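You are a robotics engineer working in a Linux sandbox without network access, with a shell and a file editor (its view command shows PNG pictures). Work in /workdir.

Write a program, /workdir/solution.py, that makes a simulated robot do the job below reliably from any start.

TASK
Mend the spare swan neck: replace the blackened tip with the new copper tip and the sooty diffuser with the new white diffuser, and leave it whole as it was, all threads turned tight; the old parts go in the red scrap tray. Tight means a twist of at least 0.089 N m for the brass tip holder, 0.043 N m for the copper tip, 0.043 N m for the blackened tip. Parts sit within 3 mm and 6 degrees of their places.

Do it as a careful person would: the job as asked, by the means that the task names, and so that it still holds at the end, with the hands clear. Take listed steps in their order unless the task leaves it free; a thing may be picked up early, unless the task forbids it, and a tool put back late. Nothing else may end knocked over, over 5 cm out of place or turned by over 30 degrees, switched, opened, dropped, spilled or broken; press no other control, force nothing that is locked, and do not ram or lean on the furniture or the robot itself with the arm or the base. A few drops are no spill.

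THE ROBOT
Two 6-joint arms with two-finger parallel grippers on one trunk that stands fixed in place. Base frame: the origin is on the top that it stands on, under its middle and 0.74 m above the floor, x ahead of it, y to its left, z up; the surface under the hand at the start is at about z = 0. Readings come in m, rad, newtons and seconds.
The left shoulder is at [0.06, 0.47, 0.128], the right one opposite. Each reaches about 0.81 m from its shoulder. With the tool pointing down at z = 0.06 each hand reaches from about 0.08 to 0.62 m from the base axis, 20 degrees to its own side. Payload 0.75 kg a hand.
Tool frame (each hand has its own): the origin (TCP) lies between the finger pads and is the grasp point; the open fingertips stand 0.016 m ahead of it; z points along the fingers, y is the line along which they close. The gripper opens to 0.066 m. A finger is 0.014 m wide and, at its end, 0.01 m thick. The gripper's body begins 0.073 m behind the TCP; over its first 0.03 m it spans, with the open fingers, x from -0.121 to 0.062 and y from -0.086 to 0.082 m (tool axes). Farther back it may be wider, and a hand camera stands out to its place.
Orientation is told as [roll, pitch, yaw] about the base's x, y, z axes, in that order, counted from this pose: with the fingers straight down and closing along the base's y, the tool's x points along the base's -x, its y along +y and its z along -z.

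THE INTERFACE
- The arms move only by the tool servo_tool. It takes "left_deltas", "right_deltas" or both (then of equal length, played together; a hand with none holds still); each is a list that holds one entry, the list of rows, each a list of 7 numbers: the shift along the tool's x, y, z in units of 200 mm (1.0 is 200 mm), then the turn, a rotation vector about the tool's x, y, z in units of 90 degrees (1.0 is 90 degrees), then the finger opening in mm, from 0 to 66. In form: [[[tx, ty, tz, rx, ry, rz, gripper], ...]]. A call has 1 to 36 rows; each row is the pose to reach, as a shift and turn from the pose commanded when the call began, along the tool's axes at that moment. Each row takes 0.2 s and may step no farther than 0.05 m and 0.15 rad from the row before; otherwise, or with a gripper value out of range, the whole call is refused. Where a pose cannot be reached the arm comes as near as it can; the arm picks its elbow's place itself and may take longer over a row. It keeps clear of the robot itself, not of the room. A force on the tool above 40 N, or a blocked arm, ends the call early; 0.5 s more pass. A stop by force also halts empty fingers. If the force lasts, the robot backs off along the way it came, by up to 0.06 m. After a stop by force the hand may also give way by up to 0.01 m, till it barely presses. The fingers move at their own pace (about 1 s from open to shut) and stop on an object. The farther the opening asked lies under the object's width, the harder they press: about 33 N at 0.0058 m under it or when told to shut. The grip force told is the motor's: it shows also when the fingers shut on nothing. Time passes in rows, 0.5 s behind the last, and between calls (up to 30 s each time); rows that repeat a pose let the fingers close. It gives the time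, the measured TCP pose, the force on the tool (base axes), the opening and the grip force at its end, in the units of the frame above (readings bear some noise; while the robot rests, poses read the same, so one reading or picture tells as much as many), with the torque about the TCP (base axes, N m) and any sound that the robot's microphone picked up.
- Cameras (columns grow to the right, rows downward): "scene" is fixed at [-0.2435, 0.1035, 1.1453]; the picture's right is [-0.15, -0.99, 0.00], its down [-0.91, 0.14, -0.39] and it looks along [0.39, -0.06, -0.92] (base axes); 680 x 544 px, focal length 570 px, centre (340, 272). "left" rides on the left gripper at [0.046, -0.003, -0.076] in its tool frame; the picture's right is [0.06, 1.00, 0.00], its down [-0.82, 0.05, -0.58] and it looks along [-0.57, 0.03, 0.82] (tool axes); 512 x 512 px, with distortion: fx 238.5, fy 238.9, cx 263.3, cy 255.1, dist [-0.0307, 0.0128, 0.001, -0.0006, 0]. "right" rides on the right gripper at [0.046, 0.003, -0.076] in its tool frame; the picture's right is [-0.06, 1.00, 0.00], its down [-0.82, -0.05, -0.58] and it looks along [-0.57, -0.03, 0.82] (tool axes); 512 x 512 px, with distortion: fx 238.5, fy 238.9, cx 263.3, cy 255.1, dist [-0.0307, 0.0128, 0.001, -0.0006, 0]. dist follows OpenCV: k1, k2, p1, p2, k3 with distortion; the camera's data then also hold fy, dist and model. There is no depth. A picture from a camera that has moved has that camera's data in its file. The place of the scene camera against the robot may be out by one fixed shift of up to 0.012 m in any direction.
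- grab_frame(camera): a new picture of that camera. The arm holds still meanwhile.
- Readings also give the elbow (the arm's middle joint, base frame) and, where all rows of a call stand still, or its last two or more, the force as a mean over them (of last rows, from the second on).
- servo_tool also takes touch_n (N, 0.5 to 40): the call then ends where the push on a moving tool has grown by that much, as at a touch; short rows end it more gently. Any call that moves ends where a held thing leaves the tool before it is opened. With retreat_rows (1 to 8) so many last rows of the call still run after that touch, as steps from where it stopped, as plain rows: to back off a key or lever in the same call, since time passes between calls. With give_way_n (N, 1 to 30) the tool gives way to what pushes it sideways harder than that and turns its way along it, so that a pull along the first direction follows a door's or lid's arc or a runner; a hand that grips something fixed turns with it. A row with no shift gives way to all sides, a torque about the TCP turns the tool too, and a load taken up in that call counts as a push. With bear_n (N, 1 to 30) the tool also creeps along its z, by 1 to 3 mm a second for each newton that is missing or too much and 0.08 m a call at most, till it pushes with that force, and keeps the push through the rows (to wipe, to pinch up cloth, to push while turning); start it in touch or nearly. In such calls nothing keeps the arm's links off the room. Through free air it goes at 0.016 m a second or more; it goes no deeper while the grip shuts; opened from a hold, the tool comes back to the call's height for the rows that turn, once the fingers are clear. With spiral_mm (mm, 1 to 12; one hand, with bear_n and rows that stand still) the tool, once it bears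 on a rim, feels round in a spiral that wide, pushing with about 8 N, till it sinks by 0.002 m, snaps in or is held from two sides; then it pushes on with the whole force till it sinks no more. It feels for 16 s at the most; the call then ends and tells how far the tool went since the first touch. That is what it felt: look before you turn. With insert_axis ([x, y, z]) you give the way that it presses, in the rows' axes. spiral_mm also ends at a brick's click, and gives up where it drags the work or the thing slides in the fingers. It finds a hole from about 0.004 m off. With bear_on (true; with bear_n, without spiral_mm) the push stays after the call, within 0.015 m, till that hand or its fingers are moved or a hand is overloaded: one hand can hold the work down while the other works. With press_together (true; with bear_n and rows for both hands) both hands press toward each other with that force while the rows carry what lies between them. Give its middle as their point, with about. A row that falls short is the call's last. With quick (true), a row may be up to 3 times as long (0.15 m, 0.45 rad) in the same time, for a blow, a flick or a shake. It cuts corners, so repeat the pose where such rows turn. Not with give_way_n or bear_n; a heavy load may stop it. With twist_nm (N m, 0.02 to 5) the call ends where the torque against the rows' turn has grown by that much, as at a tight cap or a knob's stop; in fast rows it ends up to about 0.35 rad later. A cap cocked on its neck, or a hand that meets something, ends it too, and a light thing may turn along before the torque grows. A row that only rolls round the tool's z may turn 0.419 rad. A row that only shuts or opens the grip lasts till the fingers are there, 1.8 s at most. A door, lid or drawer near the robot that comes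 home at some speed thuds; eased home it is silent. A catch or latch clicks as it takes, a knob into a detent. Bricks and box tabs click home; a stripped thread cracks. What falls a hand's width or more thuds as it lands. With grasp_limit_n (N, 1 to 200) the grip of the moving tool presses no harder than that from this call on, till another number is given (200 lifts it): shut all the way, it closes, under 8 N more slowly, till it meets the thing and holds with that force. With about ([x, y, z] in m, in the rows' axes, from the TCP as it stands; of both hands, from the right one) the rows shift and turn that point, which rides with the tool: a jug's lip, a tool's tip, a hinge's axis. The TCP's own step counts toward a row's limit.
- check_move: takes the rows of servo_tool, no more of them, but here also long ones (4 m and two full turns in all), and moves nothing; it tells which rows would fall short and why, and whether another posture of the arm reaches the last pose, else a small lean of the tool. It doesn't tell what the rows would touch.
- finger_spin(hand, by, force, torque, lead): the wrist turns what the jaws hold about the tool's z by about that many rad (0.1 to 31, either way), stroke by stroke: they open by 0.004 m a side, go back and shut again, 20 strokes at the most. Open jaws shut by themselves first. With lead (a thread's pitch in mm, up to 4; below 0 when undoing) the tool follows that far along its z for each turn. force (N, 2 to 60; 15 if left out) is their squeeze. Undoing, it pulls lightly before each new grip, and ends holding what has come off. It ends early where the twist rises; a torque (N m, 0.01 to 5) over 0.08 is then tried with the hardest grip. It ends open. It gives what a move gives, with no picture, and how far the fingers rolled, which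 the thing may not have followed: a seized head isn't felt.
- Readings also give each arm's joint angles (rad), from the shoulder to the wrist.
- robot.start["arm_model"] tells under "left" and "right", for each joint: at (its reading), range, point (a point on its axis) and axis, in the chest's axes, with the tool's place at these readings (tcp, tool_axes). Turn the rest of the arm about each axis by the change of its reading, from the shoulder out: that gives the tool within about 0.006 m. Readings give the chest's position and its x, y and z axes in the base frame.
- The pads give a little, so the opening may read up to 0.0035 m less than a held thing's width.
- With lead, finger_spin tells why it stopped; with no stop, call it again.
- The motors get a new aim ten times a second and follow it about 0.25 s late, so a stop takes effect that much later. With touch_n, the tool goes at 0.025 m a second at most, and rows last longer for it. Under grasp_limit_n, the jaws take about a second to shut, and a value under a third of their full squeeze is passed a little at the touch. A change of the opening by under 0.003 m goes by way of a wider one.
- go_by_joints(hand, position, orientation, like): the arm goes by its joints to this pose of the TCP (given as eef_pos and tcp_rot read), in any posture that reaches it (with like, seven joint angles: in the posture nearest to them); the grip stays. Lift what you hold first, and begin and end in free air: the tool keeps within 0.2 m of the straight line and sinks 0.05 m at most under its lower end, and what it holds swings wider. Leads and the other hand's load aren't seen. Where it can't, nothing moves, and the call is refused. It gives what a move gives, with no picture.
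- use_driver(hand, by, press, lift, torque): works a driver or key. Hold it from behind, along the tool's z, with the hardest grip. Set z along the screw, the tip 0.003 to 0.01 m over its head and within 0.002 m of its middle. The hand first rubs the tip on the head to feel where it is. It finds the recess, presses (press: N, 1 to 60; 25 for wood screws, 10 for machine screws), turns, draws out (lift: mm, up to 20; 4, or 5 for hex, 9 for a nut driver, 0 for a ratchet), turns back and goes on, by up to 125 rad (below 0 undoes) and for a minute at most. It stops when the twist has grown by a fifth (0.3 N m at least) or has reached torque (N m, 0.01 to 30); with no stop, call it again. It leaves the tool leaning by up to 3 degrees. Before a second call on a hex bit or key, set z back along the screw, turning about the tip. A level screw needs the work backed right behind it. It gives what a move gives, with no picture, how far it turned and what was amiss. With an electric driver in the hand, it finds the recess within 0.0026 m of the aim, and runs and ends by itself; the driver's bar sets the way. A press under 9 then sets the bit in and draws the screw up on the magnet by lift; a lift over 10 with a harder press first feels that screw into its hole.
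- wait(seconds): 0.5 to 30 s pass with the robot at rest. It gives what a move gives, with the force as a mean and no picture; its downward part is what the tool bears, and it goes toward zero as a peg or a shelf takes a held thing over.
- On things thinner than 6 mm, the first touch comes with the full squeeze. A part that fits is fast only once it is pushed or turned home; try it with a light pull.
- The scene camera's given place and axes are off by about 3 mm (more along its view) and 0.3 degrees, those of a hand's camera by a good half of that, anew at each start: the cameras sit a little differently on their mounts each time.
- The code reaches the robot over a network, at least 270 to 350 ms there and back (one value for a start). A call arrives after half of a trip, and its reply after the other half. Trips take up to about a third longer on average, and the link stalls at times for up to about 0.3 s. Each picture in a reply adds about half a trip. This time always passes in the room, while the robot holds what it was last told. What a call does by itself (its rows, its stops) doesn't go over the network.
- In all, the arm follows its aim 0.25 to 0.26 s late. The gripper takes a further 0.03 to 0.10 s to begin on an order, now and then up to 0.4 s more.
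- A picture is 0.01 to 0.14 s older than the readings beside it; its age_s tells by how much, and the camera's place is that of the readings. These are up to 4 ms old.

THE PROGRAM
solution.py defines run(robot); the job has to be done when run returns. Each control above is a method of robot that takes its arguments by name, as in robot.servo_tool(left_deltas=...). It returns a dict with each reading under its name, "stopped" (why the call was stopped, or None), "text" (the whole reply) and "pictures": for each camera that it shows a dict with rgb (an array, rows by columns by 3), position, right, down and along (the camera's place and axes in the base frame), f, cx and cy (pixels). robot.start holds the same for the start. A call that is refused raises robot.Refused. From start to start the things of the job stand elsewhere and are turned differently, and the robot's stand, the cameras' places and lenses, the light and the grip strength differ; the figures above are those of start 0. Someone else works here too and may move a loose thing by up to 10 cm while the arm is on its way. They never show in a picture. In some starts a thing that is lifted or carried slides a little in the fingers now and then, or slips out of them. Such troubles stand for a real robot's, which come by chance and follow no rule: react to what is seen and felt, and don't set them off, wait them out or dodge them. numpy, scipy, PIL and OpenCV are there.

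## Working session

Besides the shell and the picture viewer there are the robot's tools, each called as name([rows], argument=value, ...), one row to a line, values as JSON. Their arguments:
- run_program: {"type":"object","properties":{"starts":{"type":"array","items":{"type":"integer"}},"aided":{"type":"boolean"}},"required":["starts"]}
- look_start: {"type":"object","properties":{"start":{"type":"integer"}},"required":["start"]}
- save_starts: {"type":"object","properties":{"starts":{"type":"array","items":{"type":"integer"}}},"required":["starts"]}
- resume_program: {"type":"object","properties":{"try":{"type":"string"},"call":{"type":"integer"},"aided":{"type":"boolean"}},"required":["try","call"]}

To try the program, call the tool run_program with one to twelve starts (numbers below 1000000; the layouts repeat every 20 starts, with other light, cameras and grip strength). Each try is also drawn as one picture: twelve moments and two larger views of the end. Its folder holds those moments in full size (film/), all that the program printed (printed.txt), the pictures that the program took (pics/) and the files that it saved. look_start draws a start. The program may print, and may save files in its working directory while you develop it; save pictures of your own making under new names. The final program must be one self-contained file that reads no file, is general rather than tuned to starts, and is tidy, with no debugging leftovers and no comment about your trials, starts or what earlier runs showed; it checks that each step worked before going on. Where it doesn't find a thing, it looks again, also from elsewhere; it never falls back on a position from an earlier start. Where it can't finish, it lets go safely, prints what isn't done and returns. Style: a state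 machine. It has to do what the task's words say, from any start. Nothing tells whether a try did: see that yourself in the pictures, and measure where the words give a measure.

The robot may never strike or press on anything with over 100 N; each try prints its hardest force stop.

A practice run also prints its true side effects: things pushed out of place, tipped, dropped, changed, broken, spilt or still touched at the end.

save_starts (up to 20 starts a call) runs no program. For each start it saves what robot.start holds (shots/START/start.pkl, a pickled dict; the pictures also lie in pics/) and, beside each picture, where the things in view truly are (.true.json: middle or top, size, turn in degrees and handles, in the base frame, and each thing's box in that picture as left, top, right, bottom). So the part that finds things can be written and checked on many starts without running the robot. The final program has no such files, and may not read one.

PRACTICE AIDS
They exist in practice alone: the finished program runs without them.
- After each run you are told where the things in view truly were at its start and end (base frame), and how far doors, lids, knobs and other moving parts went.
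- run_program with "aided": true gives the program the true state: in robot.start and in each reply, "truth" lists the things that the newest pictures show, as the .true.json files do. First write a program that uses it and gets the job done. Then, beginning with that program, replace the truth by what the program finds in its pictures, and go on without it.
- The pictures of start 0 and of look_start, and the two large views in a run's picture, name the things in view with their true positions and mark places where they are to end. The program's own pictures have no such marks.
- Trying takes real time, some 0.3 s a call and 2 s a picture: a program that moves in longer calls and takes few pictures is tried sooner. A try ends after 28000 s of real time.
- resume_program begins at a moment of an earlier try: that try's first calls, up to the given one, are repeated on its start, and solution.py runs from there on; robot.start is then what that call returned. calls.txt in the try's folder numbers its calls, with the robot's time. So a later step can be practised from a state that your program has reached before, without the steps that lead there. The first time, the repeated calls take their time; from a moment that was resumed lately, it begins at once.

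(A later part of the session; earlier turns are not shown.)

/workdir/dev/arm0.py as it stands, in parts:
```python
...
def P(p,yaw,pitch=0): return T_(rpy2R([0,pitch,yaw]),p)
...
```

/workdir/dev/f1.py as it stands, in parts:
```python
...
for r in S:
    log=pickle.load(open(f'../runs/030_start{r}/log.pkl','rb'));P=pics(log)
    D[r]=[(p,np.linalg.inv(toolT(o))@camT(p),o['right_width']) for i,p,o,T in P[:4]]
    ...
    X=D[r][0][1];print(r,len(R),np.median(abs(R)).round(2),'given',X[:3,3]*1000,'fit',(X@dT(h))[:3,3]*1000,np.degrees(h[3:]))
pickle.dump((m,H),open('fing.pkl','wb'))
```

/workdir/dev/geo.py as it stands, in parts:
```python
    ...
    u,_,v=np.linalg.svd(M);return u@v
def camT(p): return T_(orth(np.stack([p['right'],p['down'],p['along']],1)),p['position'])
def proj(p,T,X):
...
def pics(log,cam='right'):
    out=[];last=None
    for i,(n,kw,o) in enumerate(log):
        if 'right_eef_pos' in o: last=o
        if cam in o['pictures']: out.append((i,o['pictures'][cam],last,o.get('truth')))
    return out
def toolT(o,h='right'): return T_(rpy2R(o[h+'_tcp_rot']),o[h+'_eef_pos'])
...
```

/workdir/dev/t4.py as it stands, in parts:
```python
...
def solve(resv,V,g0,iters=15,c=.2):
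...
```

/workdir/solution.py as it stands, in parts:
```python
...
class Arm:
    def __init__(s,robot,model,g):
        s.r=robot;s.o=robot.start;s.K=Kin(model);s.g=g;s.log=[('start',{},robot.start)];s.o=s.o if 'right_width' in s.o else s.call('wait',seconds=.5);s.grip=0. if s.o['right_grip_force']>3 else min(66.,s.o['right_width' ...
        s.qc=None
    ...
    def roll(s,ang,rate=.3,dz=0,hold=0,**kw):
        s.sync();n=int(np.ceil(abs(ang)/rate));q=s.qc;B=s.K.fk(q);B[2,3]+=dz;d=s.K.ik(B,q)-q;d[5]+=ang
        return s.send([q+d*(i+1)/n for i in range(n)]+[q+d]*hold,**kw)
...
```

View /workdir/v/m.png

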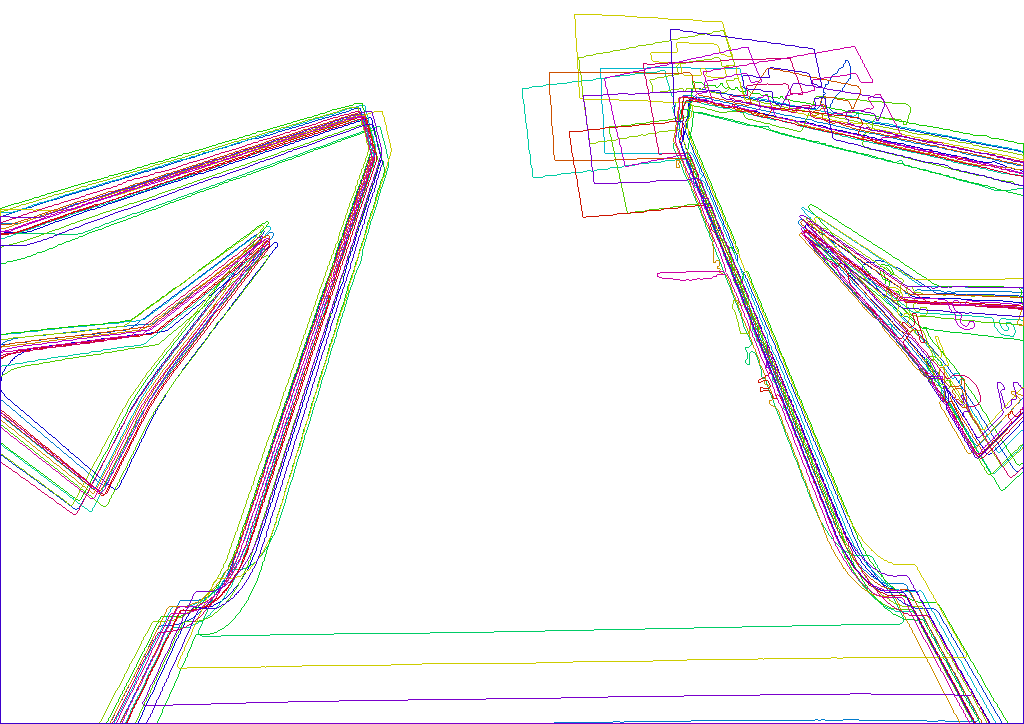

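```bash
cd /workdir && cat > src/a_geometry.py <<'E'
"""Mend the spare swan neck: a new diffuser and a new tip go in, the old ones into the scrap tray.

The right arm does all the work. It first calibrates itself on the neck's base plate and the spares
board, finds every part by fitting its outline to the hand camera's pictures, and then runs through
the states of `Job`. Lengths are in metres, angles in radians, poses are 4 x 4 matrices.
"""
import cv2
import numpy as np
from scipy.spatial.transform import Rotation

# ---------------------------------------------------------------------------------------- geometry

inv = np.linalg.inv
norm = np.linalg.norm
UP = np.array([0., 0., 1.])
FINGERS_DOWN = np.diag([-1., 1., -1.])


def pose(position=(0, 0, 0), rotation=None):
    matrix = np.eye(4)
    matrix[:3, 3] = position
    if rotation is not None:
        matrix[:3, :3] = rotation
    return matrix


def turn(vector):
    return cv2.Rodrigues(np.array(vector, float))[0]


def turn_between(start, end):
    """The rotation vector, in the outer axes, that takes one orientation to another."""
    return Rotation.from_matrix(end[:3, :3] @ start[:3, :3].T).as_rotvec()


def nudge(six):
    return pose(six[:3], turn(six[3:]))


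def on_table(x, y, yaw=0.):
    return pose([x, y, 0], turn(UP * yaw))


def shifted(matrix, shift):
    return pose(matrix[:3, 3] + shift, matrix[:3, :3])


def apply(matrix, points):
    return np.asarray(points) @ matrix[:3, :3].T + matrix[:3, 3]


def unit(vectors):
    return vectors / (norm(vectors, axis=-1, keepdims=True) + 1e-12)


def squared_up(axes):
    left, _, right = np.linalg.svd(np.array(axes, float).T)
    return left @ right


def grid(*axes):
    return np.stack(np.meshgrid(*axes, indexing='ij'), -1).reshape(-1, len(axes))


def span(half, step):
    return np.arange(-round(half / step), round(half / step) + 1) * step


def robust_fit(residuals, start, spread, mean=0., rounds=5, scale=.4):
    """Gauss-Newton with Cauchy weights on pixel residuals and a Gaussian prior on the unknowns."""
    x, spread = np.array(start, float), np.array(spread, float)
    for _ in range(rounds):
        errors = residuals(x)
        slopes = np.stack([residuals(x + step * 1e-4) - errors for step in np.diag(spread)], 1) * 1e4
        weights = 1 / (1 + (errors / scale) ** 2)
        normal = slopes.T @ (slopes * weights[:, None]) + np.eye(len(x))
        x -= spread * np.linalg.solve(normal, slopes.T @ (errors * weights) + (x - mean) / spread)
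    return x


E
cat > src/b_shapes.py <<'E'
# ------------------------------------------------------------------------------------------ shapes
# A shape tells the edges that an eye at a given place sees: points, tangents and outward directions.
# `tint` is the mix of red, green and blue that rises from the shape to its surroundings, if one does.


class Box:
    def __init__(self, low, high, tint):
        self.low, self.high, self.tint = np.array(low), np.array(high), tint

    def edges(self, eye):
        found = []
        for along in range(3):
            a, b = (along + 1) % 3, (along + 2) % 3
            for sign_a, sign_b in grid([-1, 1], [-1, 1]):
                outward = np.eye(3)[a] * sign_a + np.eye(3)[b] * sign_b
                corner = np.where(outward > 0, self.high, self.low)
                facing = (eye - corner) * outward > 0
                if facing[a] != facing[b]:
                    steps = np.arange(.003, (self.high - self.low)[along] - .002, .0025)[:, None]
                    tangent = np.eye(3)[along]
                    found.append(np.broadcast_arrays(corner + steps * tangent, tangent, outward))
        return np.concatenate(found, 1)


class Lathe:
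    """A turned shape about z. `profile` lists (radius, height) in mm, up the outside and down the
    bore; `rims` are the corners that show as edges and `walls` the stretches whose outline does."""
    tint = None

    def __init__(self, profile, rims, walls):
        self.profile, self.rims, self.walls = np.array(profile) / 1000, rims, walls
        self.foot, self.top = self.profile[:, 1].min(), self.profile[:, 1].max()

    def edges(self, eye):
        found = []
        for radius, height in self.profile[list(self.rims)]:
            angles = np.linspace(0, 2 * np.pi, int(max(12, radius / .0002)), endpoint=False)
            radial = np.stack([np.cos(angles), np.sin(angles), 0 * angles], 1)
            found.append([radius * radial + height * UP, np.cross(UP, radial), radial])
        for wall in self.walls:
            (r0, z0), (r1, z1) = self.profile[wall:wall + 2]
            taper = (r1 - r0) / (z1 - z0)
            cosine = (r0 + taper * (eye[2] - z0)) / max(norm(eye[:2]), 1e-6)
            for side in (-1, 1) if abs(cosine) < .9 else ():
                angle = np.arctan2(eye[1], eye[0]) + side * np.arccos(cosine)
                radial = np.array([np.cos(angle), np.sin(angle), 0])
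                tangent = taper * radial + UP
                steps = np.arange(.001, z1 - z0, .002)[:, None]
                found.append(np.broadcast_arrays(r0 * radial + z0 * UP + steps * tangent, tangent, radial))
        found = np.concatenate(found, 1)
        return found[:, ~self.hides(found[0], eye)]

    def hides(self, points, eye, margin=-.0001):
        """Whether the line of sight to each point passes through the shape's material."""
        sight = points[:, None] + unit(eye - points)[:, None] * np.geomspace(.001, .2, 40)[:, None]
        radius, height = norm(sight[..., :2], axis=-1) - margin, sight[..., 2]
        inside = np.zeros(radius.shape, bool)
        for (r0, z0), (r1, z1) in zip(self.profile, np.roll(self.profile, -1, 0)):
            if z0 != z1:
                crossed = (height > z0) != (height > z1)
                inside ^= crossed & (radius < r0 + (height - z0) * (r1 - r0) / (z1 - z0))
        return inside.any(1)


class Fingers:
    """The outline of both fingers as the hand camera sees it, in the tool frame."""
    tint = (1, 1, 1)
    corners = np.array([[12.9, 21.4, -18.], [9.2, 0., 17.2], [-.9, 0., 16.7], [-18.6, 7., -30.1]]) / 1000

    def __init__(self, opening):
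        self.sides = [(self.corners + [0, opening / 2, 0]) * [1, sign, 1] for sign in (-1, 1)]

    def edges(self, eye):
        found = []
        for side, sign in zip(self.sides, (-1, 1)):
            outwards = [[1, 0, 1], [0, -sign, 0], [0, -sign, 0]]
            for start, end, outward, count in zip(side, side[1:], outwards, (16, 8, 16)):
                steps = np.linspace(.15, .85, count)[:, None]
                found.append(np.broadcast_arrays(start + steps * (end - start), end - start, outward))
        return np.concatenate(found, 1)


PLATE = Box([-.096, -.055, 0], [.054, .055, .019], tint=(2, 0, -1))
BOARD = Box([-.06, -.04, 0], [.06, .04, .02], tint=(-1, 0, 1.7))
TRAY = Box([-.065, -.05, 0], [.065, .05, .028], tint=(-.25, 1, 0))

E
cat > src/c_view.py <<'E'
# ---------------------------------------------------------------------------------------- pictures


def sample(image, pixels):
    flat = np.asarray(pixels, np.float32).reshape(-1, 2)
    padded = np.resize(flat, (-(-len(flat) // 256), 256, 2))
    values = cv2.remap(image, padded, None, cv2.INTER_LINEAR)
    return values.reshape(-1, *image.shape[2:])[:len(flat)].reshape(pixels.shape[:-1] + image.shape[2:])


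def camera_pose(picture):
    return pose(picture['position'], squared_up([picture['right'], picture['down'], picture['along']]))


class View:
    """One picture. Its methods take `eye`, the camera's pose in the frame of what is looked at."""

    def __init__(self, picture, joints=None, opening=None):
        self.joints, self.opening = joints, opening
        self.camera = camera_pose(picture)
        self.focal = np.array([picture['f'], picture.get('fy', picture['f'])])
        self.centre = np.array([picture['cx'], picture['cy']])
        self.lens = np.array(picture.get('dist', np.zeros(5)), float)
        rgb = picture['rgb'].astype(np.float32) + 2
        grey = rgb.mean(2)
        plain = (grey > np.percentile(grey, 65)) & (rgb.max(2) < np.minimum(1.35 * rgb.min(2), 253))
        self.rgb = rgb / np.median(rgb[plain] if plain.any() else rgb.reshape(-1, 3), 0)
        self.smooth = cv2.GaussianBlur(self.rgb, (0, 0), .8)
        self.clear = np.zeros(grey.shape, np.float32)
        self.clear[4:-4, 4:-4] = 1

    def project(self, eye, points):
        local = (points - eye[:3, 3]) @ eye[:3, :3]
        x, y = np.moveaxis(local[..., :2] / np.maximum(local[..., 2:], 1e-3), -1, 0).clip(-2, 2)
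        k1, k2, p1, p2, k3 = self.lens
        r = x * x + y * y
        bulge = 1 + r * (k1 + r * (k2 + r * k3))
        bent = [x * bulge + 2 * p1 * x * y + p2 * (r + 2 * x * x),
                y * bulge + 2 * p2 * x * y + p1 * (r + 2 * y * y)]
        return np.stack(bent, -1) * self.focal + self.centre

    def on_level(self, eye, pixels, height):
        """Where the sight lines through these pixels meet a level plane."""
        plain = ((np.reshape(pixels, (-1, 1, 2)) - self.centre) / self.focal).astype(float)
        plain = cv2.undistortPoints(plain, np.eye(3), self.lens)[:, 0]
        rays = np.c_[plain, np.ones(len(plain))] @ eye[:3, :3].T
        return eye[:3, 3] + rays * (height - eye[2, 3]) / np.minimum(rays[:, 2:], -1e-3)

    def outline(self, eye, shape):
        """The shape's edge points with their pixels and their outward normals in the picture."""
        points, tangents, outward = shape.edges(eye[:3, 3])
        pixels = self.project(eye, points)
        normals = unit(self.project(eye, points + 1e-4 * unit(tangents)) - pixels)[:, ::-1] * [1, -1]
        outward = self.project(eye, points + 1e-4 * outward) - pixels
        return points, pixels, normals * np.where((normals * outward).sum(1) < 0, -1, 1)[:, None]

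    def step(self, inner, outer, tint):
        """How strongly two colours differ, in the way that this tint asks for."""
        if tint is None:
            return norm(outer - inner, axis=-1) / (norm(outer + inner, axis=-1) / 2 + .3)
        return (outer - inner) @ unit(np.array(tint, np.float32))

    def support(self, eye, shape, shifts, blur=1.):
        """For each shift of the shape, how well its edges lie on edges of the picture (0 to 1)."""
        points, _, normals = self.outline(eye, shape)
        pixels = self.project(eye, points + shifts[:, None])
        image = cv2.GaussianBlur(self.rgb, (0, 0), .7 * blur)
        inner, outer = (sample(image, pixels + normals * side * blur) for side in (-1, 1))
        strength = self.step(inner, outer, shape.tint).clip(0)
        strength = strength / (strength + .12)
        if isinstance(shape, Fingers):
            return strength.mean(1)
        seen = sample(self.clear, pixels)
        return (strength * seen).sum(1) / np.maximum(seen.sum(1), .6 * len(points))

    def match(self, eye, shape, reach):
        """Pairs the shape's edge points with the nearest strong edges within `reach` pixels."""
        points, pixels, normals = self.outline(eye, shape)
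        offsets = span(reach + 2.5, .5)
        lines = sample(self.rgb, pixels[:, None] + normals[:, None] * offsets[:, None])
        rises = self.step(lines[:, 3:-7], lines[:, 7:-3], shape.tint)
        best = (rises * (1 - .3 * (offsets[5:-5] / reach) ** 2)).argmax(1)
        rows = np.arange(len(points))
        window = lines[rows[:, None], best[:, None] + np.arange(1, 10)]
        contrast = window[:, 6] - window[:, 2] if shape.tint is None else np.array([shape.tint])
        slope = (np.diff(window, axis=1) * contrast[:, None]).sum(2).clip(0) ** 2
        offset = offsets[best + 5] + slope @ np.arange(-1.75, 2, .5) / (slope.sum(1) + 1e-12)
        found = pixels + normals * offset[:, None]
        seen = np.full(len(points), True) if isinstance(shape, Fingers) else sample(self.clear, found) > .9
        good = seen & (rises[rows, best] > (.07 if shape.tint is None else .14))
        return Match(self, points[good], found[good], normals[good], len(points))


class Match:
    """Edge points of a shape, paired with edges in a picture."""

    def __init__(self, view, points, pixels, normals, sought):
        self.view, self.points, self.pixels, self.normals, self.sought = view, points, pixels, normals, sought

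    def errors(self, eye):
        return ((self.view.project(eye, self.points) - self.pixels) * self.normals).sum(1)

    def share(self, eye):
        """The share of the sought edge points that lie on an edge."""
        return (abs(self.errors(eye)) < .8).sum() / max(self.sought, 1)


E
cat > dev/build.py <<'E'
import glob,sys
src=''.join(open(f).read() for f in sorted(glob.glob('/workdir/src/*.py'))).rstrip()+'\n'
open('/workdir/dev/sol.py','w').write(src)
if len(sys.argv)>1:
    open('/workdir/solution.py','w').write(src+''.join(open(f).read() for f in sys.argv[1:] if f!='final'))
E
python3 dev/build.py; cat > dev/f2.py <<'E'
from sol import *
import pickle,time
from geo import pics,toolT
np.set_printoptions(precision=2,suppress=True,linewidth=200)
S=(1, 3, 7, 9, 10, 11, 13, 14, 16, 19, 25, 38)
D={}
for r in S:
    log=pickle.load(open(f'../runs/030_start{r}/log.pkl','rb'));P=pics(log)
    D[r]=(inv(toolT(P[0][2]))@camera_pose(P[0][1]),[View(p,None,o['right_width']) for i,p,o,T in P[1:2]+P[2::4]])
H={}
for r,(X,V) in D.items():
    sh=grid(*[span(.006,.00075)]*3);t=time.time()
    s=sum(v.support(X,Fingers(v.opening),sh,2) for v in V[:3]);H[r]=shifted(X,-sh[s.argmax()]);print(r,s.max()/3,-sh[s.argmax()]*1000,time.time()-t)
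pr=np.array([.004]*3+[.003]*3)/2
for it,w in enumerate((4,3,3,2,2,2,2,2)):
    for r,(X,V) in D.items():
        M=[v.match(H[r],Fingers(v.opening),w) for v in V]
        x=robust_fit(lambda x:np.concatenate([m.errors(X@nudge(x)) for m in M])*.3,np.r_[(inv(X)@H[r])[:3,3],0,0,0],pr,scale=.12);H[r]=X@nudge(x)
        if it==7: print(r,np.mean([m.share(H[r]) for m in M]).round(2),np.median(abs(np.concatenate([m.errors(H[r]) for m in M]))).round(2),X[:3,3]*1000,H[r][:3,3]*1000,np.degrees(x[3:]))
    c0=Fingers.corners.copy();O=[]
    for r,(X,V) in D.items():
        for v in V:
            m=v.match(H[r],Fingers(v.opening),w);allp=Fingers(v.opening).edges(None)[0];idx=[norm(allp-p,axis=1).argmin() for p in m.points];O.append((r,v,m,idx))
    def res(x):
        Fingers.corners=c0+x.reshape(4,3)
        return np.concatenate([((v.project(H[r],Fingers(v.opening).edges(None)[0][idx])-m.pixels)*m.normals).sum(1) for r,v,m,idx in O])
    x=robust_fit(res,np.zeros(12),[.0003]*12,rounds=3);Fingers.corners=c0+x.reshape(4,3)
    d=np.mean([H[r][:3,3]-D[r][0][:3,3] for r in S],0);print(Fingers.corners.ravel()*1000,d*1000,np.mean([H[r][:3,3] for r in S],0)*1000)
    d[1]=0;Fingers.corners-=d
    for r in S: H[r]=shifted(H[r],-d)
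pickle.dump(H,open('fing.pkl','wb'))
E
cd dev && time python3 f2.py
```

```text
1 0.77669096 [-0.75 -1.5  -0.75] 0.9678101539611816
3 0.7195676 [-2.25  0.75 -3.  ] 0.40807104110717773
7 0.74339765 [-0.75  0.75 -2.25] 0.4371325969696045
9 0.6708351 [-2.25 -0.   -1.5 ] 0.4126856327056885
10 0.7767207 [ 3.   -2.25 -6.  ] 0.4201340675354004
11 0.70822746 [-0.    0.75 -2.25] 0.43782734870910645
13 0.7761914 [ 3.   1.5 -4.5] 0.4389317035675049
14 0.7699454 [ 1.5  1.5 -3. ] 0.4438045024871826
16 0.76435256 [ 1.5   2.25 -3.  ] 0.44841480255126953
19 0.78679615 [ 3.  -0.  -4.5] 0.4306490421295166
25 0.7573323 [-3.75 -1.5  -4.5 ] 0.5633747577667236
38 0.7556799 [ 0.75  0.75 -6.  ] 0.45195960998535156
[ 14.16  20.83 -18.23   8.98   0.02  16.52  -1.03  -0.17  16.22 -19.03   5.98 -30.09] [-0.29  0.2  -1.47] [ 46.36   2.73 -77.31]
[ 14.79  20.34 -17.     9.32   0.06  17.64  -0.55  -0.22  17.1  -18.03   4.95 -29.04] [ 0.04  0.25 -0.05] [ 46.69   2.78 -75.88]
[ 14.99  19.88 -17.19   9.4    0.04  17.42  -0.71  -0.15  16.99 -17.85   4.68 -29.1 ] [-0.    0.32  0.08] [ 46.65   2.85 -75.75]
[ 15.18  19.44 -17.49   9.44   0.01  17.24  -0.76  -0.13  16.93 -17.78   4.63 -29.22] [-0.01  0.32  0.01] [ 46.64   2.85 -75.83]
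[ 15.34  19.07 -17.68   9.46   0.    17.21  -0.77  -0.12  16.95 -17.74   4.62 -29.24] [-0.    0.32  0.  ] [ 46.65   2.85 -75.83]
[ 15.48  18.76 -17.84   9.47   0.    17.21  -0.77  -0.12  16.96 -17.73   4.61 -29.24] [-0.    0.32  0.  ] [ 46.65   2.85 -75.83]
[ 15.57  18.52 -17.95   9.46   0.01  17.23  -0.77  -0.12  16.96 -17.72   4.61 -29.25] [-0.    0.32  0.  ] [ 46.65   2.85 -75.83]
1 0.89 0.21 [ 45.63   4.15 -75.99] [ 44.72   2.86 -73.63] [ 0.   -0.01  0.04]
3 0.85 0.1 [ 47.48   2.12 -75.88] [ 45.35   2.78 -75.6 ] [-0.01 -0.   -0.  ]
7 0.89 0.11 [ 45.38   1.67 -76.19] [ 44.04   2.63 -74.43] [-0. -0.  0.]
9 0.86 0.14 [ 47.33   3.51 -75.99] [ 45.03   3.78 -74.61] [-0.    0.   -0.03]
10 0.9 0.09 [ 45.13   2.99 -76.11] [ 47.76   0.8  -78.7 ] [ 0.   -0.01 -0.01]
11 0.85 0.28 [ 47.15   3.32 -75.92] [ 47.47   4.4  -75.56] [ 0.    0.   -0.05]
13 0.94 0.14 [ 45.38   2.35 -75.79] [ 47.85   3.54 -76.14] [0.   0.   0.04]
14 0.88 0.14 [ 46.93   1.94 -75.78] [ 48.16   3.15 -75.51] [ 0.    0.   -0.04]
16 0.92 0.1 [ 46.48   1.87 -75.97] [ 47.51   4.07 -75.45] [ 0.  0. -0.]
19 0.91 0.18 [ 47.23   2.24 -75.88] [ 49.54   2.32 -76.11] [ 0.   -0.    0.04]
25 0.91 0.09 [ 48.92   2.27 -74.67] [ 45.35   0.96 -76.48] [-0.01 -0.    0.02]
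38 0.93 0.12 [ 46.8    1.89 -75.82] [ 47.04   2.91 -77.75] [ 0.   -0.    0.02]
[ 15.64  18.36 -18.03   9.45   0.02  17.26  -0.77  -0.12  16.96 -17.72   4.61 -29.25] [-0.    0.32  0.  ] [ 46.65   2.85 -75.83]
real	0m39.143s
user	0m33.836s
sys	0m5.537s
```

```bash
cd /workdir/dev && python3 - <<'E'
from geo import *
np.set_printoptions(precision=2,suppress=True,linewidth=200)
for r in (1,25,38):
    log=pickle.load(open(f'../runs/030_start{r}/log.pkl','rb'));P=pics(log)
    X=np.array([np.r_[(x:=np.linalg.inv(toolT(o))@camT(p))[:3,3]*1000,np.degrees(Rot.from_matrix(x[:3,:3]).as_rotvec())] for i,p,o,T in P])
    print(X[:3],X[2:].std(0),X[2:].mean(0))
print({k:v for k,v in P[3][1].items() if k!='rgb'})
print({k:v for k,v in log[0][2].items() if k not in('pictures','text','truth','arm_model')})
print({k:v for k,v in log[1][2].items() if k not in('pictures','text','truth','arm_model')})
E
```

```text
[[ 45.63   4.15 -75.99 -26.76 -28.51  90.15]
 [ 45.79   4.05 -76.   -26.76 -28.54  90.14]
 [ 45.06   2.54 -75.98 -26.82 -28.35  90.23]] [0.79 1.02 0.33 0.1  0.09 0.04] [ 45.91   2.79 -76.01 -26.84 -28.48  90.2 ]
[[ 48.92   2.27 -74.67 -26.72 -28.57  90.18]
 [ 48.87   2.1  -74.47 -26.84 -28.56  90.21]
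 [ 49.52   2.92 -74.56 -26.88 -28.44  90.24]] [0.61 0.89 0.21 0.08 0.06 0.04] [ 48.84   2.88 -74.75 -26.86 -28.52  90.21]
[[ 46.8    1.89 -75.82 -26.91 -28.51  90.24]
 [ 46.7    1.89 -75.82 -26.89 -28.47  90.25]
 [ 47.62   2.24 -75.87 -26.9  -28.44  90.21]] [0.59 0.76 0.23 0.04 0.04 0.04] [ 47.03   2.64 -75.97 -26.88 -28.52  90.21]
{'position': array([ 0.15, -0.16,  0.37]), 'right': array([0.2 , 0.98, 0.01]), 'down': array([ 0.8 , -0.17,  0.58]), 'along': array([ 0.57, -0.11, -0.82]), 'f': 238.5, 'cx': 263.3, 'cy': 255.1, 'fy': 238.9, 'dist': array([-0.03,  0.01,  0.  , -0.  ,  0.  ]), 'model': 'radial', 'age_s': 0.107}
{'stopped': None, 'clock': 0.0, 'left_eef_pos': [0.3009, 0.4695, 0.3474], 'left_tcp_rot': [0.002, 0.007, -0.002], 'left_ft_force': [-0.1, 0.4, -0.2], 'left_wrist_torque': [0.01, 0.02, -0.01], 'left_width': 0.066, 'left_grip_force': 0.1, 'left_joint angles': [0.002, -0.311, 0.0, 1.487, -0.002, 1.972, 0.0], 'left_elbow': [0.0247, 0.4683, 0.4306], 'right_eef_pos': [0.2885, -0.355, 0.3497], 'right_tcp_rot': [-0.004, 0.004, 0.002], 'right_ft_force': [-0.3, 0.5, 0.7], 'right_wrist_torque': [0.0, 0.0, 0.0], 'right_width': 0.0661, 'right_grip_force': 0.1, 'right_joint angles': [0.468, -0.26, 0.0, 1.433, -0.002, 1.974, 0.464], 'right_elbow': [0.0419, -0.4787, 0.4335], 'chest position': [-0.0001, -0.0001, 0.1281], 'chest axes': [[1.0, -0.0004, 0.0], [0.0004, 1.0, 0.0], [0.0, 0.0, 1.0]]}
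{'stopped': None, 'clock': 2.0, 'left_eef_pos': [0.3007, 0.4696, 0.3474], 'left_tcp_rot': [0.002, 0.007, 0.0], 'left_ft_force': [-0.8, -0.8, -0.2], 'left_mean force': [-0.53, -0.1, -0.65], 'left_wrist_torque': [0.02, -0.06, 0.0], 'left_width': 0.066, 'left_grip_force': 0.1, 'left_joint angles': [0.002, -0.311, 0.0, 1.487, -0.002, 1.972, 0.0], 'left_elbow': [0.0247, 0.4683, 0.4306], 'right_eef_pos': [0.2886, -0.3551, 0.3497], 'right_tcp_rot': [-0.004, 0.004, 0.002], 'right_ft_force': [0.5, -0.9, -0.2], 'right_mean force': [-0.11, -0.17, -0.26], 'right_wrist_torque': [0.04, -0.04, -0.01], 'right_width': 0.0122, 'right_grip_force': 0.1, 'right_joint angles': [0.466, -0.26, 0.0, 1.433, -0.002, 1.974, 0.464], 'right_elbow': [0.042, -0.4815, 0.4323], "right joints allow a turn about the tool's z of": [2.443, -3.491], 'chest position': [-0.0001, -0.0001, 0.1281], 'chest axes': [[1.0, 0.0, 0.0], [0.0, 1.0, 0.0], [0.0, 0.0, 1.0]]}
```

```bash
cd /workdir && python3 - <<'E'
import re
s=open('src/b_shapes.py').read()
s=s.replace("[[12.9, 21.4, -18.], [9.2, 0., 17.2], [-.9, 0., 16.7], [-18.6, 7., -30.1]]","[[15.6, 18.4, -18.], [9.45, 0., 17.25], [-.77, -.12, 16.95], [-17.7, 4.6, -29.25]]")
s=s.replace('''    def __init__(self, low, high, tint):
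        self.low, self.high, self.tint = np.array(low), np.array(high), tint
''','''    def __init__(self, low, high, tint, colour):
        self.low, self.high, self.tint, self.colour = np.array(low), np.array(high), tint, colour
        self.middle = np.r_[(self.low + self.high)[:2] / 2, self.high[2]]
''')
s=s[:s.index('PLATE = Box')]+'''def is_blue(red, green, blue):
    return (blue > 1.3 * red) & (blue > 1.13 * green) & (blue > .17)


def is_wood(red, green, blue):
    return (red > 1.3 * blue) & (green > 1.15 * blue) & (green > .72 * red) & (red > .15)


def is_red(red, green, blue):
    return (red > 2 * green) & (green < 1.3 * blue) & (red > .2)


def is_copper(red, green, blue):
    return (red > 1.42 * green) & (green > 1.1 * blue) & (red > .18)


PLATE = Box([-.096, -.055, 0], [.054, .055, .019], (2, 0, -1), is_blue)
BOARD = Box([-.06, -.04, 0], [.06, .04, .02], (-1, 0, 1.7), is_wood)
TRAY = Box([-.065, -.05, 0], [.065, .05, .028], (-.25, 1, 0), is_red)
ABOVE_PLATE = np.r_[grid([-.075, -.0625, -.05], [-.012, 0, .012], [.04, .055]),
                    grid([-.03, -.015], [0], [.045]), grid([0], [0], np.arange(.08, .15, .01))]

'''
open('src/b_shapes.py','w').write(s)
s=open('src/c_view.py').read()
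s=s.replace('''    def project(self, eye, points):''','''    def mask(self, colour):
        return colour(*np.moveaxis(self.smooth, -1, 0)).astype(np.float32) * self.clear

    def project(self, eye, points):''')
s+='''def box_candidates(view, eye, box, around, reach, count=3):
    """The likeliest poses of a box on the table within `reach` of a place, from its colour."""
    cell = .003
    steps = span(reach + .11, cell)
    cells = grid(around[0] + steps, around[1] + steps, [box.middle[2]]).reshape(len(steps), -1, 3)
    coloured = sample(view.mask(box.colour), view.project(eye, cells))
    offsets, half = grid(span(.108, cell), span(.108, cell), [0]), (box.high - box.low) / 2
    yaws, scores = np.radians(np.arange(0, 180, 5)), []
    for yaw in yaws:
        beyond = (abs(offsets @ turn(UP * yaw)) - half)[:, :2].max(1)
        inside, border = beyond < 0, (beyond > .003) & (beyond < .015)
        kernel = (inside / inside.sum() - border / border.sum()).reshape(73, 73)
        scores.append(cv2.filter2D(coloured, -1, kernel, borderType=cv2.BORDER_CONSTANT))
    scores = np.array(scores) * (norm(cells[..., :2] - around[:2], axis=-1) < reach)
    found = []
    while len(found) < count and scores.max() > .3:
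        yaw, row, column = np.unravel_index(scores.argmax(), scores.shape)
        found.append(on_table(*cells[row, column, :2], yaws[yaw]) @ on_table(*-box.middle[:2]))
        scores[:, norm(cells - cells[row, column], axis=-1) < .06] = 0
    return found


def fit_box(view, eye, box, place, tilt=1e-4):
    """Slides a box over the table, and tilts it within `tilt`, till its outline fits."""
    spread, x = [.02, .02, tilt / 8, tilt, tilt, .2], np.zeros(6)
    for reach in (7, 5, 3, 2):
        match = view.match(inv(place @ nudge(x)) @ eye, box, reach)
        x = robust_fit(lambda y: match.errors(inv(place @ nudge(y)) @ eye), x, spread, rounds=3, scale=reach / 5)
    return place @ nudge(x), match


def spot_box(view, eye, box, around, reach, tilt=1e-4):
    """The pose of a box in one picture, with its matched edges, or None."""
    fits = [fit_box(view, eye, box, place, tilt) for place in box_candidates(view, eye, box, around, reach)]
    if box is PLATE and fits:
        half_turn = on_table(*box.middle[:2], np.pi) @ on_table(*-box.middle[:2])
        blue = view.mask(is_blue)
        for index, (place, _) in enumerate(fits):
            both = [place, place @ half_turn]
            shown = [sample(blue, view.project(inv(way) @ eye, ABOVE_PLATE)).mean() for way in both]
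            place = both[np.argmin(shown)]
            fits[index] = place, view.match(inv(place) @ eye, box, 2)
    shares = [match.share(inv(place) @ eye) for place, match in fits]
    return fits[np.argmax(shares)] if fits and max(shares) > .45 else None


'''
open('src/c_view.py','w').write(s)
E
python3 dev/build.py; cat > dev/f3.py <<'E'
from sol import *
import pickle,time
from geo import pics
np.set_printoptions(precision=1,suppress=True,linewidth=200)
L=pickle.load(open('layouts.pkl','rb'))
items=[(s,pickle.load(open(f'../shots/{s}/start.pkl','rb'))['pictures']['scene']) for s in range(20)]
for r in (25,38): items.append((r,pickle.load(open(f'../runs/030_start{r}/log.pkl','rb'))[0][2]['pictures']['scene']))
for s,p in items:
    v=View(p);t=time.time();out=[]
    for box,name,yn in((PLATE,'nickel gas shroud','swan neck holder'),(BOARD,'spares board','spares board'),(TRAY,'red scrap tray','red scrap tray')):
        f=spot_box(v,v.camera,box,np.array([.2,-.1]),.4);T=L[s%20]
        sh=[round(m.share(inv(P)@v.camera),2) for P,m in [fit_box(v,v.camera,box,c) for c in box_candidates(v,v.camera,box,np.array([.2,-.1]),.4)]]
        if f is None: out.append(('none',sh));continue
        P,m=f;per=360 if box is PLATE else 180
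        out.append(((P[:2,3]-T[name]['centre'][:2])*1000,round((np.degrees(np.arctan2(P[1,0],P[0,0]))-T[yn]['yaw']+per/2)%per-per/2),[float(x) for x in sh]))
    print(s,*[' '.join(map(str,o))+' |' for o in out],round(time.time()-t,1))
E
cd dev; python3 f3.py
```

```text
0 [ 9.4 -6. ] 0 [0.81, 0.31, 0.31] | [ 7.3 -6.5] 0 [0.86, 0.32] | [ 7.8 -2.6] 1 [0.79, 0.16, 0.2] | 19.6
1 [ 3.2 -8.6] 0 [0.88, 0.23, 0.27] | [ 3.4 -9. ] 0 [0.89, 0.27] | [ 0.2 -6.2] 0 [0.81, 0.21, 0.27] | 19.4
2 [-3.3 -3. ] 1 [0.65, 0.21, 0.27] | [-0.9 -2.6] 1 [0.63, 0.19] | [-3.4 -1.6] 0 [0.78, 0.3, 0.27] | 18.6
3 [-4.   2.8] 0 [0.65, 0.31, 0.18] | [-3.3  3.4] 0 [0.6, 0.16] | [-5.   4.6] 0 [0.64, 0.22, 0.17] | 19.5
4 [2.8 5.7] 0 [0.3, 0.49, 0.17] | [2.3 4.9] 0 [0.7, 0.39] | none [np.float64(0.44)] | 19.3
5 [ 0.2 -3.8] -1 [0.84, 0.31, 0.32] | [-1. -5.] 0 [0.86, 0.33] | [-2.  -2.2] -1 [0.6, 0.25, 0.15] | 19.2
6 [ 2.1 -3.6] 0 [0.79, 0.17, 0.26] | [ 0.8 -3.5] 0 [0.61, 0.14] | [-0.8 -3. ] 0 [0.55, 0.15, 0.23] | 18.5
7 [ -0.5 -14.4] 0 [0.77, 0.13, 0.1] | [ -1.3 -15.1] 0 [0.76, 0.25] | [ -1.2 -12. ] 0 [0.74, 0.23, 0.22] | 18.3
8 [6.2 0.6] 0 [0.72, 0.25] | [ 3.9 -0.2] 0 [0.64, 0.11] | [5.5 1.7] -1 [0.54, 0.25, 0.28] | 17.6
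9 [ 4.7 -2.3] 0 [0.92, 0.35, 0.41] | [ 3.7 -2.6] 0 [0.51, 0.17] | [2.8 0.5] 0 [0.74, 0.23, 0.25] | 17.8
10 [ 9.5 -5.7] -1 [0.91, 0.28, 0.27] | [ 7.9 -5.6] 0 [0.82, 0.25] | [ 8.8 -3.2] -1 [0.84, 0.3, 0.32] | 19.0
11 [3.2 2.1] 0 [0.78, 0.27, 0.24] | [1.1 3.4] 0 [0.57, 0.16] | [1.6 3.3] 1 [0.62, 0.17, 0.2] | 19.3
12 [13.6 -1.5] 0 [0.82, 0.3, 0.31] | [13.  -1.1] 0 [0.93, 0.3, 0.25] | [12.2  0.9] 0 [0.65, 0.19, 0.2] | 20.6
13 [3.5 2.8] 0 [0.82, 0.06, 0.12] | [-1.1  0.2] 0 [1.0, 0.36] | [-1.3  5.5] 0 [0.57, 0.13, 0.53] | 20.1
14 none [np.float64(0.28)] | [-8.8  9.7] 0 [0.92, 0.33] | [-7.9  9.8] 1 [0.68, 0.17, 0.23] | 19.8
15 [5.3 2.2] 0 [0.66, 0.25, 0.2] | [3.2 2.5] 0 [0.9, 0.27, 0.22] | [2.6 5.7] 0 [0.5, 0.23, 0.2] | 20.5
16 [-4.9 11.8] 0 [0.83, 0.33, 0.34] | [-6.8 11.1] 0 [0.83, 0.22] | [-5.4 13.9] 0 [0.82, 0.26, 0.26] | 19.8
17 [6.3 4.2] 0 [0.8, 0.39, 0.25] | none [np.float64(0.37), np.float64(0.13)] | [3.  4.9] 0 [0.59, 0.2, 0.15] | 20.1
18 [8.2 3.2] 0 [0.9, 0.3, 0.14] | [5.7 4. ] 0 [0.61, 0.2] | [6.2 6. ] -1 [0.72, 0.18, 0.2] | 21.3
19 [-0.5 -3.5] 0 [0.8, 0.2, 0.33] | [-2.2 -3.5] 0 [0.61, 0.17] | [-0.7 -0.2] -1 [0.76, 0.23, 0.19] | 20.1
25 [-9.6  3.1] 0 [0.79, 0.37, 0.29] | none [np.float64(0.43), np.float64(0.11)] | [-12.5   4.1] 0 [0.64, 0.15, 0.18] | 20.4
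38 [ 5.3 -1.6] 0 [0.92, 0.3, 0.1] | [3.4 0.3] 0 [0.61, 0.19] | [3.2 0.5] 1 [0.68, 0.17, 0.19] | 20.0
```

```bash
cd /workdir/dev && cat > vis.py <<'E'
from sol import *
def crop(v,eye,shapes,centre,half=60,size=480,matches=()):
    u=v.project(eye,np.array(centre,float)).round().astype(int);k=size/(2*half)
    M=np.array([[k,0,-(u[0]-half)*k+(k-1)/2],[0,k,-(u[1]-half)*k+(k-1)/2]])
    im=cv2.warpAffine(np.clip(v.rgb[...,::-1]*200,0,255).astype(np.uint8),M,(size,size),flags=cv2.INTER_CUBIC)
    for sh,P in shapes:
        for q in v.outline(inv(P)@eye,sh)[1]: cv2.circle(im,tuple((M@np.r_[q,1]*16).astype(int)),12,(0,255,0),-1,cv2.LINE_AA,4)
    for m in matches:
        for q in m.pixels: cv2.circle(im,tuple((M@np.r_[q,1]*16).astype(int)),10,(255,0,255),-1,cv2.LINE_AA,4)
    return im
def sheet(ims,c,out='/workdir/v/m.png'):
    ims=ims+[ims[0]*0]*(-len(ims)%c);cv2.imwrite(out,np.vstack([np.hstack(ims[i:i+c]) for i in range(0,len(ims),c)]))
E
python3 - <<'E'
from vis import *
import pickle,cProfile,pstats
L=pickle.load(open('layouts.pkl','rb'));ims=[]
pr=cProfile.Profile();pr.enable()
for s,box,n in((4,PLATE,'swan neck holder'),(14,PLATE,'swan neck holder'),(17,BOARD,'spares board'),(4,TRAY,'red scrap tray'),(9,BOARD,'spares board'),(15,TRAY,'red scrap tray')):
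    v=View(pickle.load(open(f'../shots/{s}/start.pkl','rb'))['pictures']['scene'])
    F=[fit_box(v,v.camera,box,c) for c in box_candidates(v,v.camera,box,np.array([.2,-.1]),.4)]
    P,m=min(F,key=lambda f:norm(f[0][:3,3]-L[s][n]['centre']))
    ims.append(crop(v,v.camera,[(box,P)],L[s][n]['centre'],60,600,[m]))
pr.disable();pstats.Stats(pr).sort_stats('tottime').print_stats(5)
sheet(ims,3)
E
```

```text
         160213 function calls in 19.965 seconds

   Ordered by: internal time
   List reduced from 183 to 5 due to restriction <5>

   ncalls  tottime  percall  cumtime  percall filename:lineno(function)
      216   16.359    0.076   16.359    0.076 {filter2D}
     2068    0.786    0.000    0.786    0.000 {method 'reduce' of 'numpy.ufunc' objects}
        6    0.768    0.128   18.212    3.035 /workdir/dev/sol.py:296(box_candidates)
     9084    0.493    0.000    0.493    0.000 {built-in method numpy.array}
     1182    0.293    0.000    0.406    0.000 /workdir/dev/sol.py:220(project)
```

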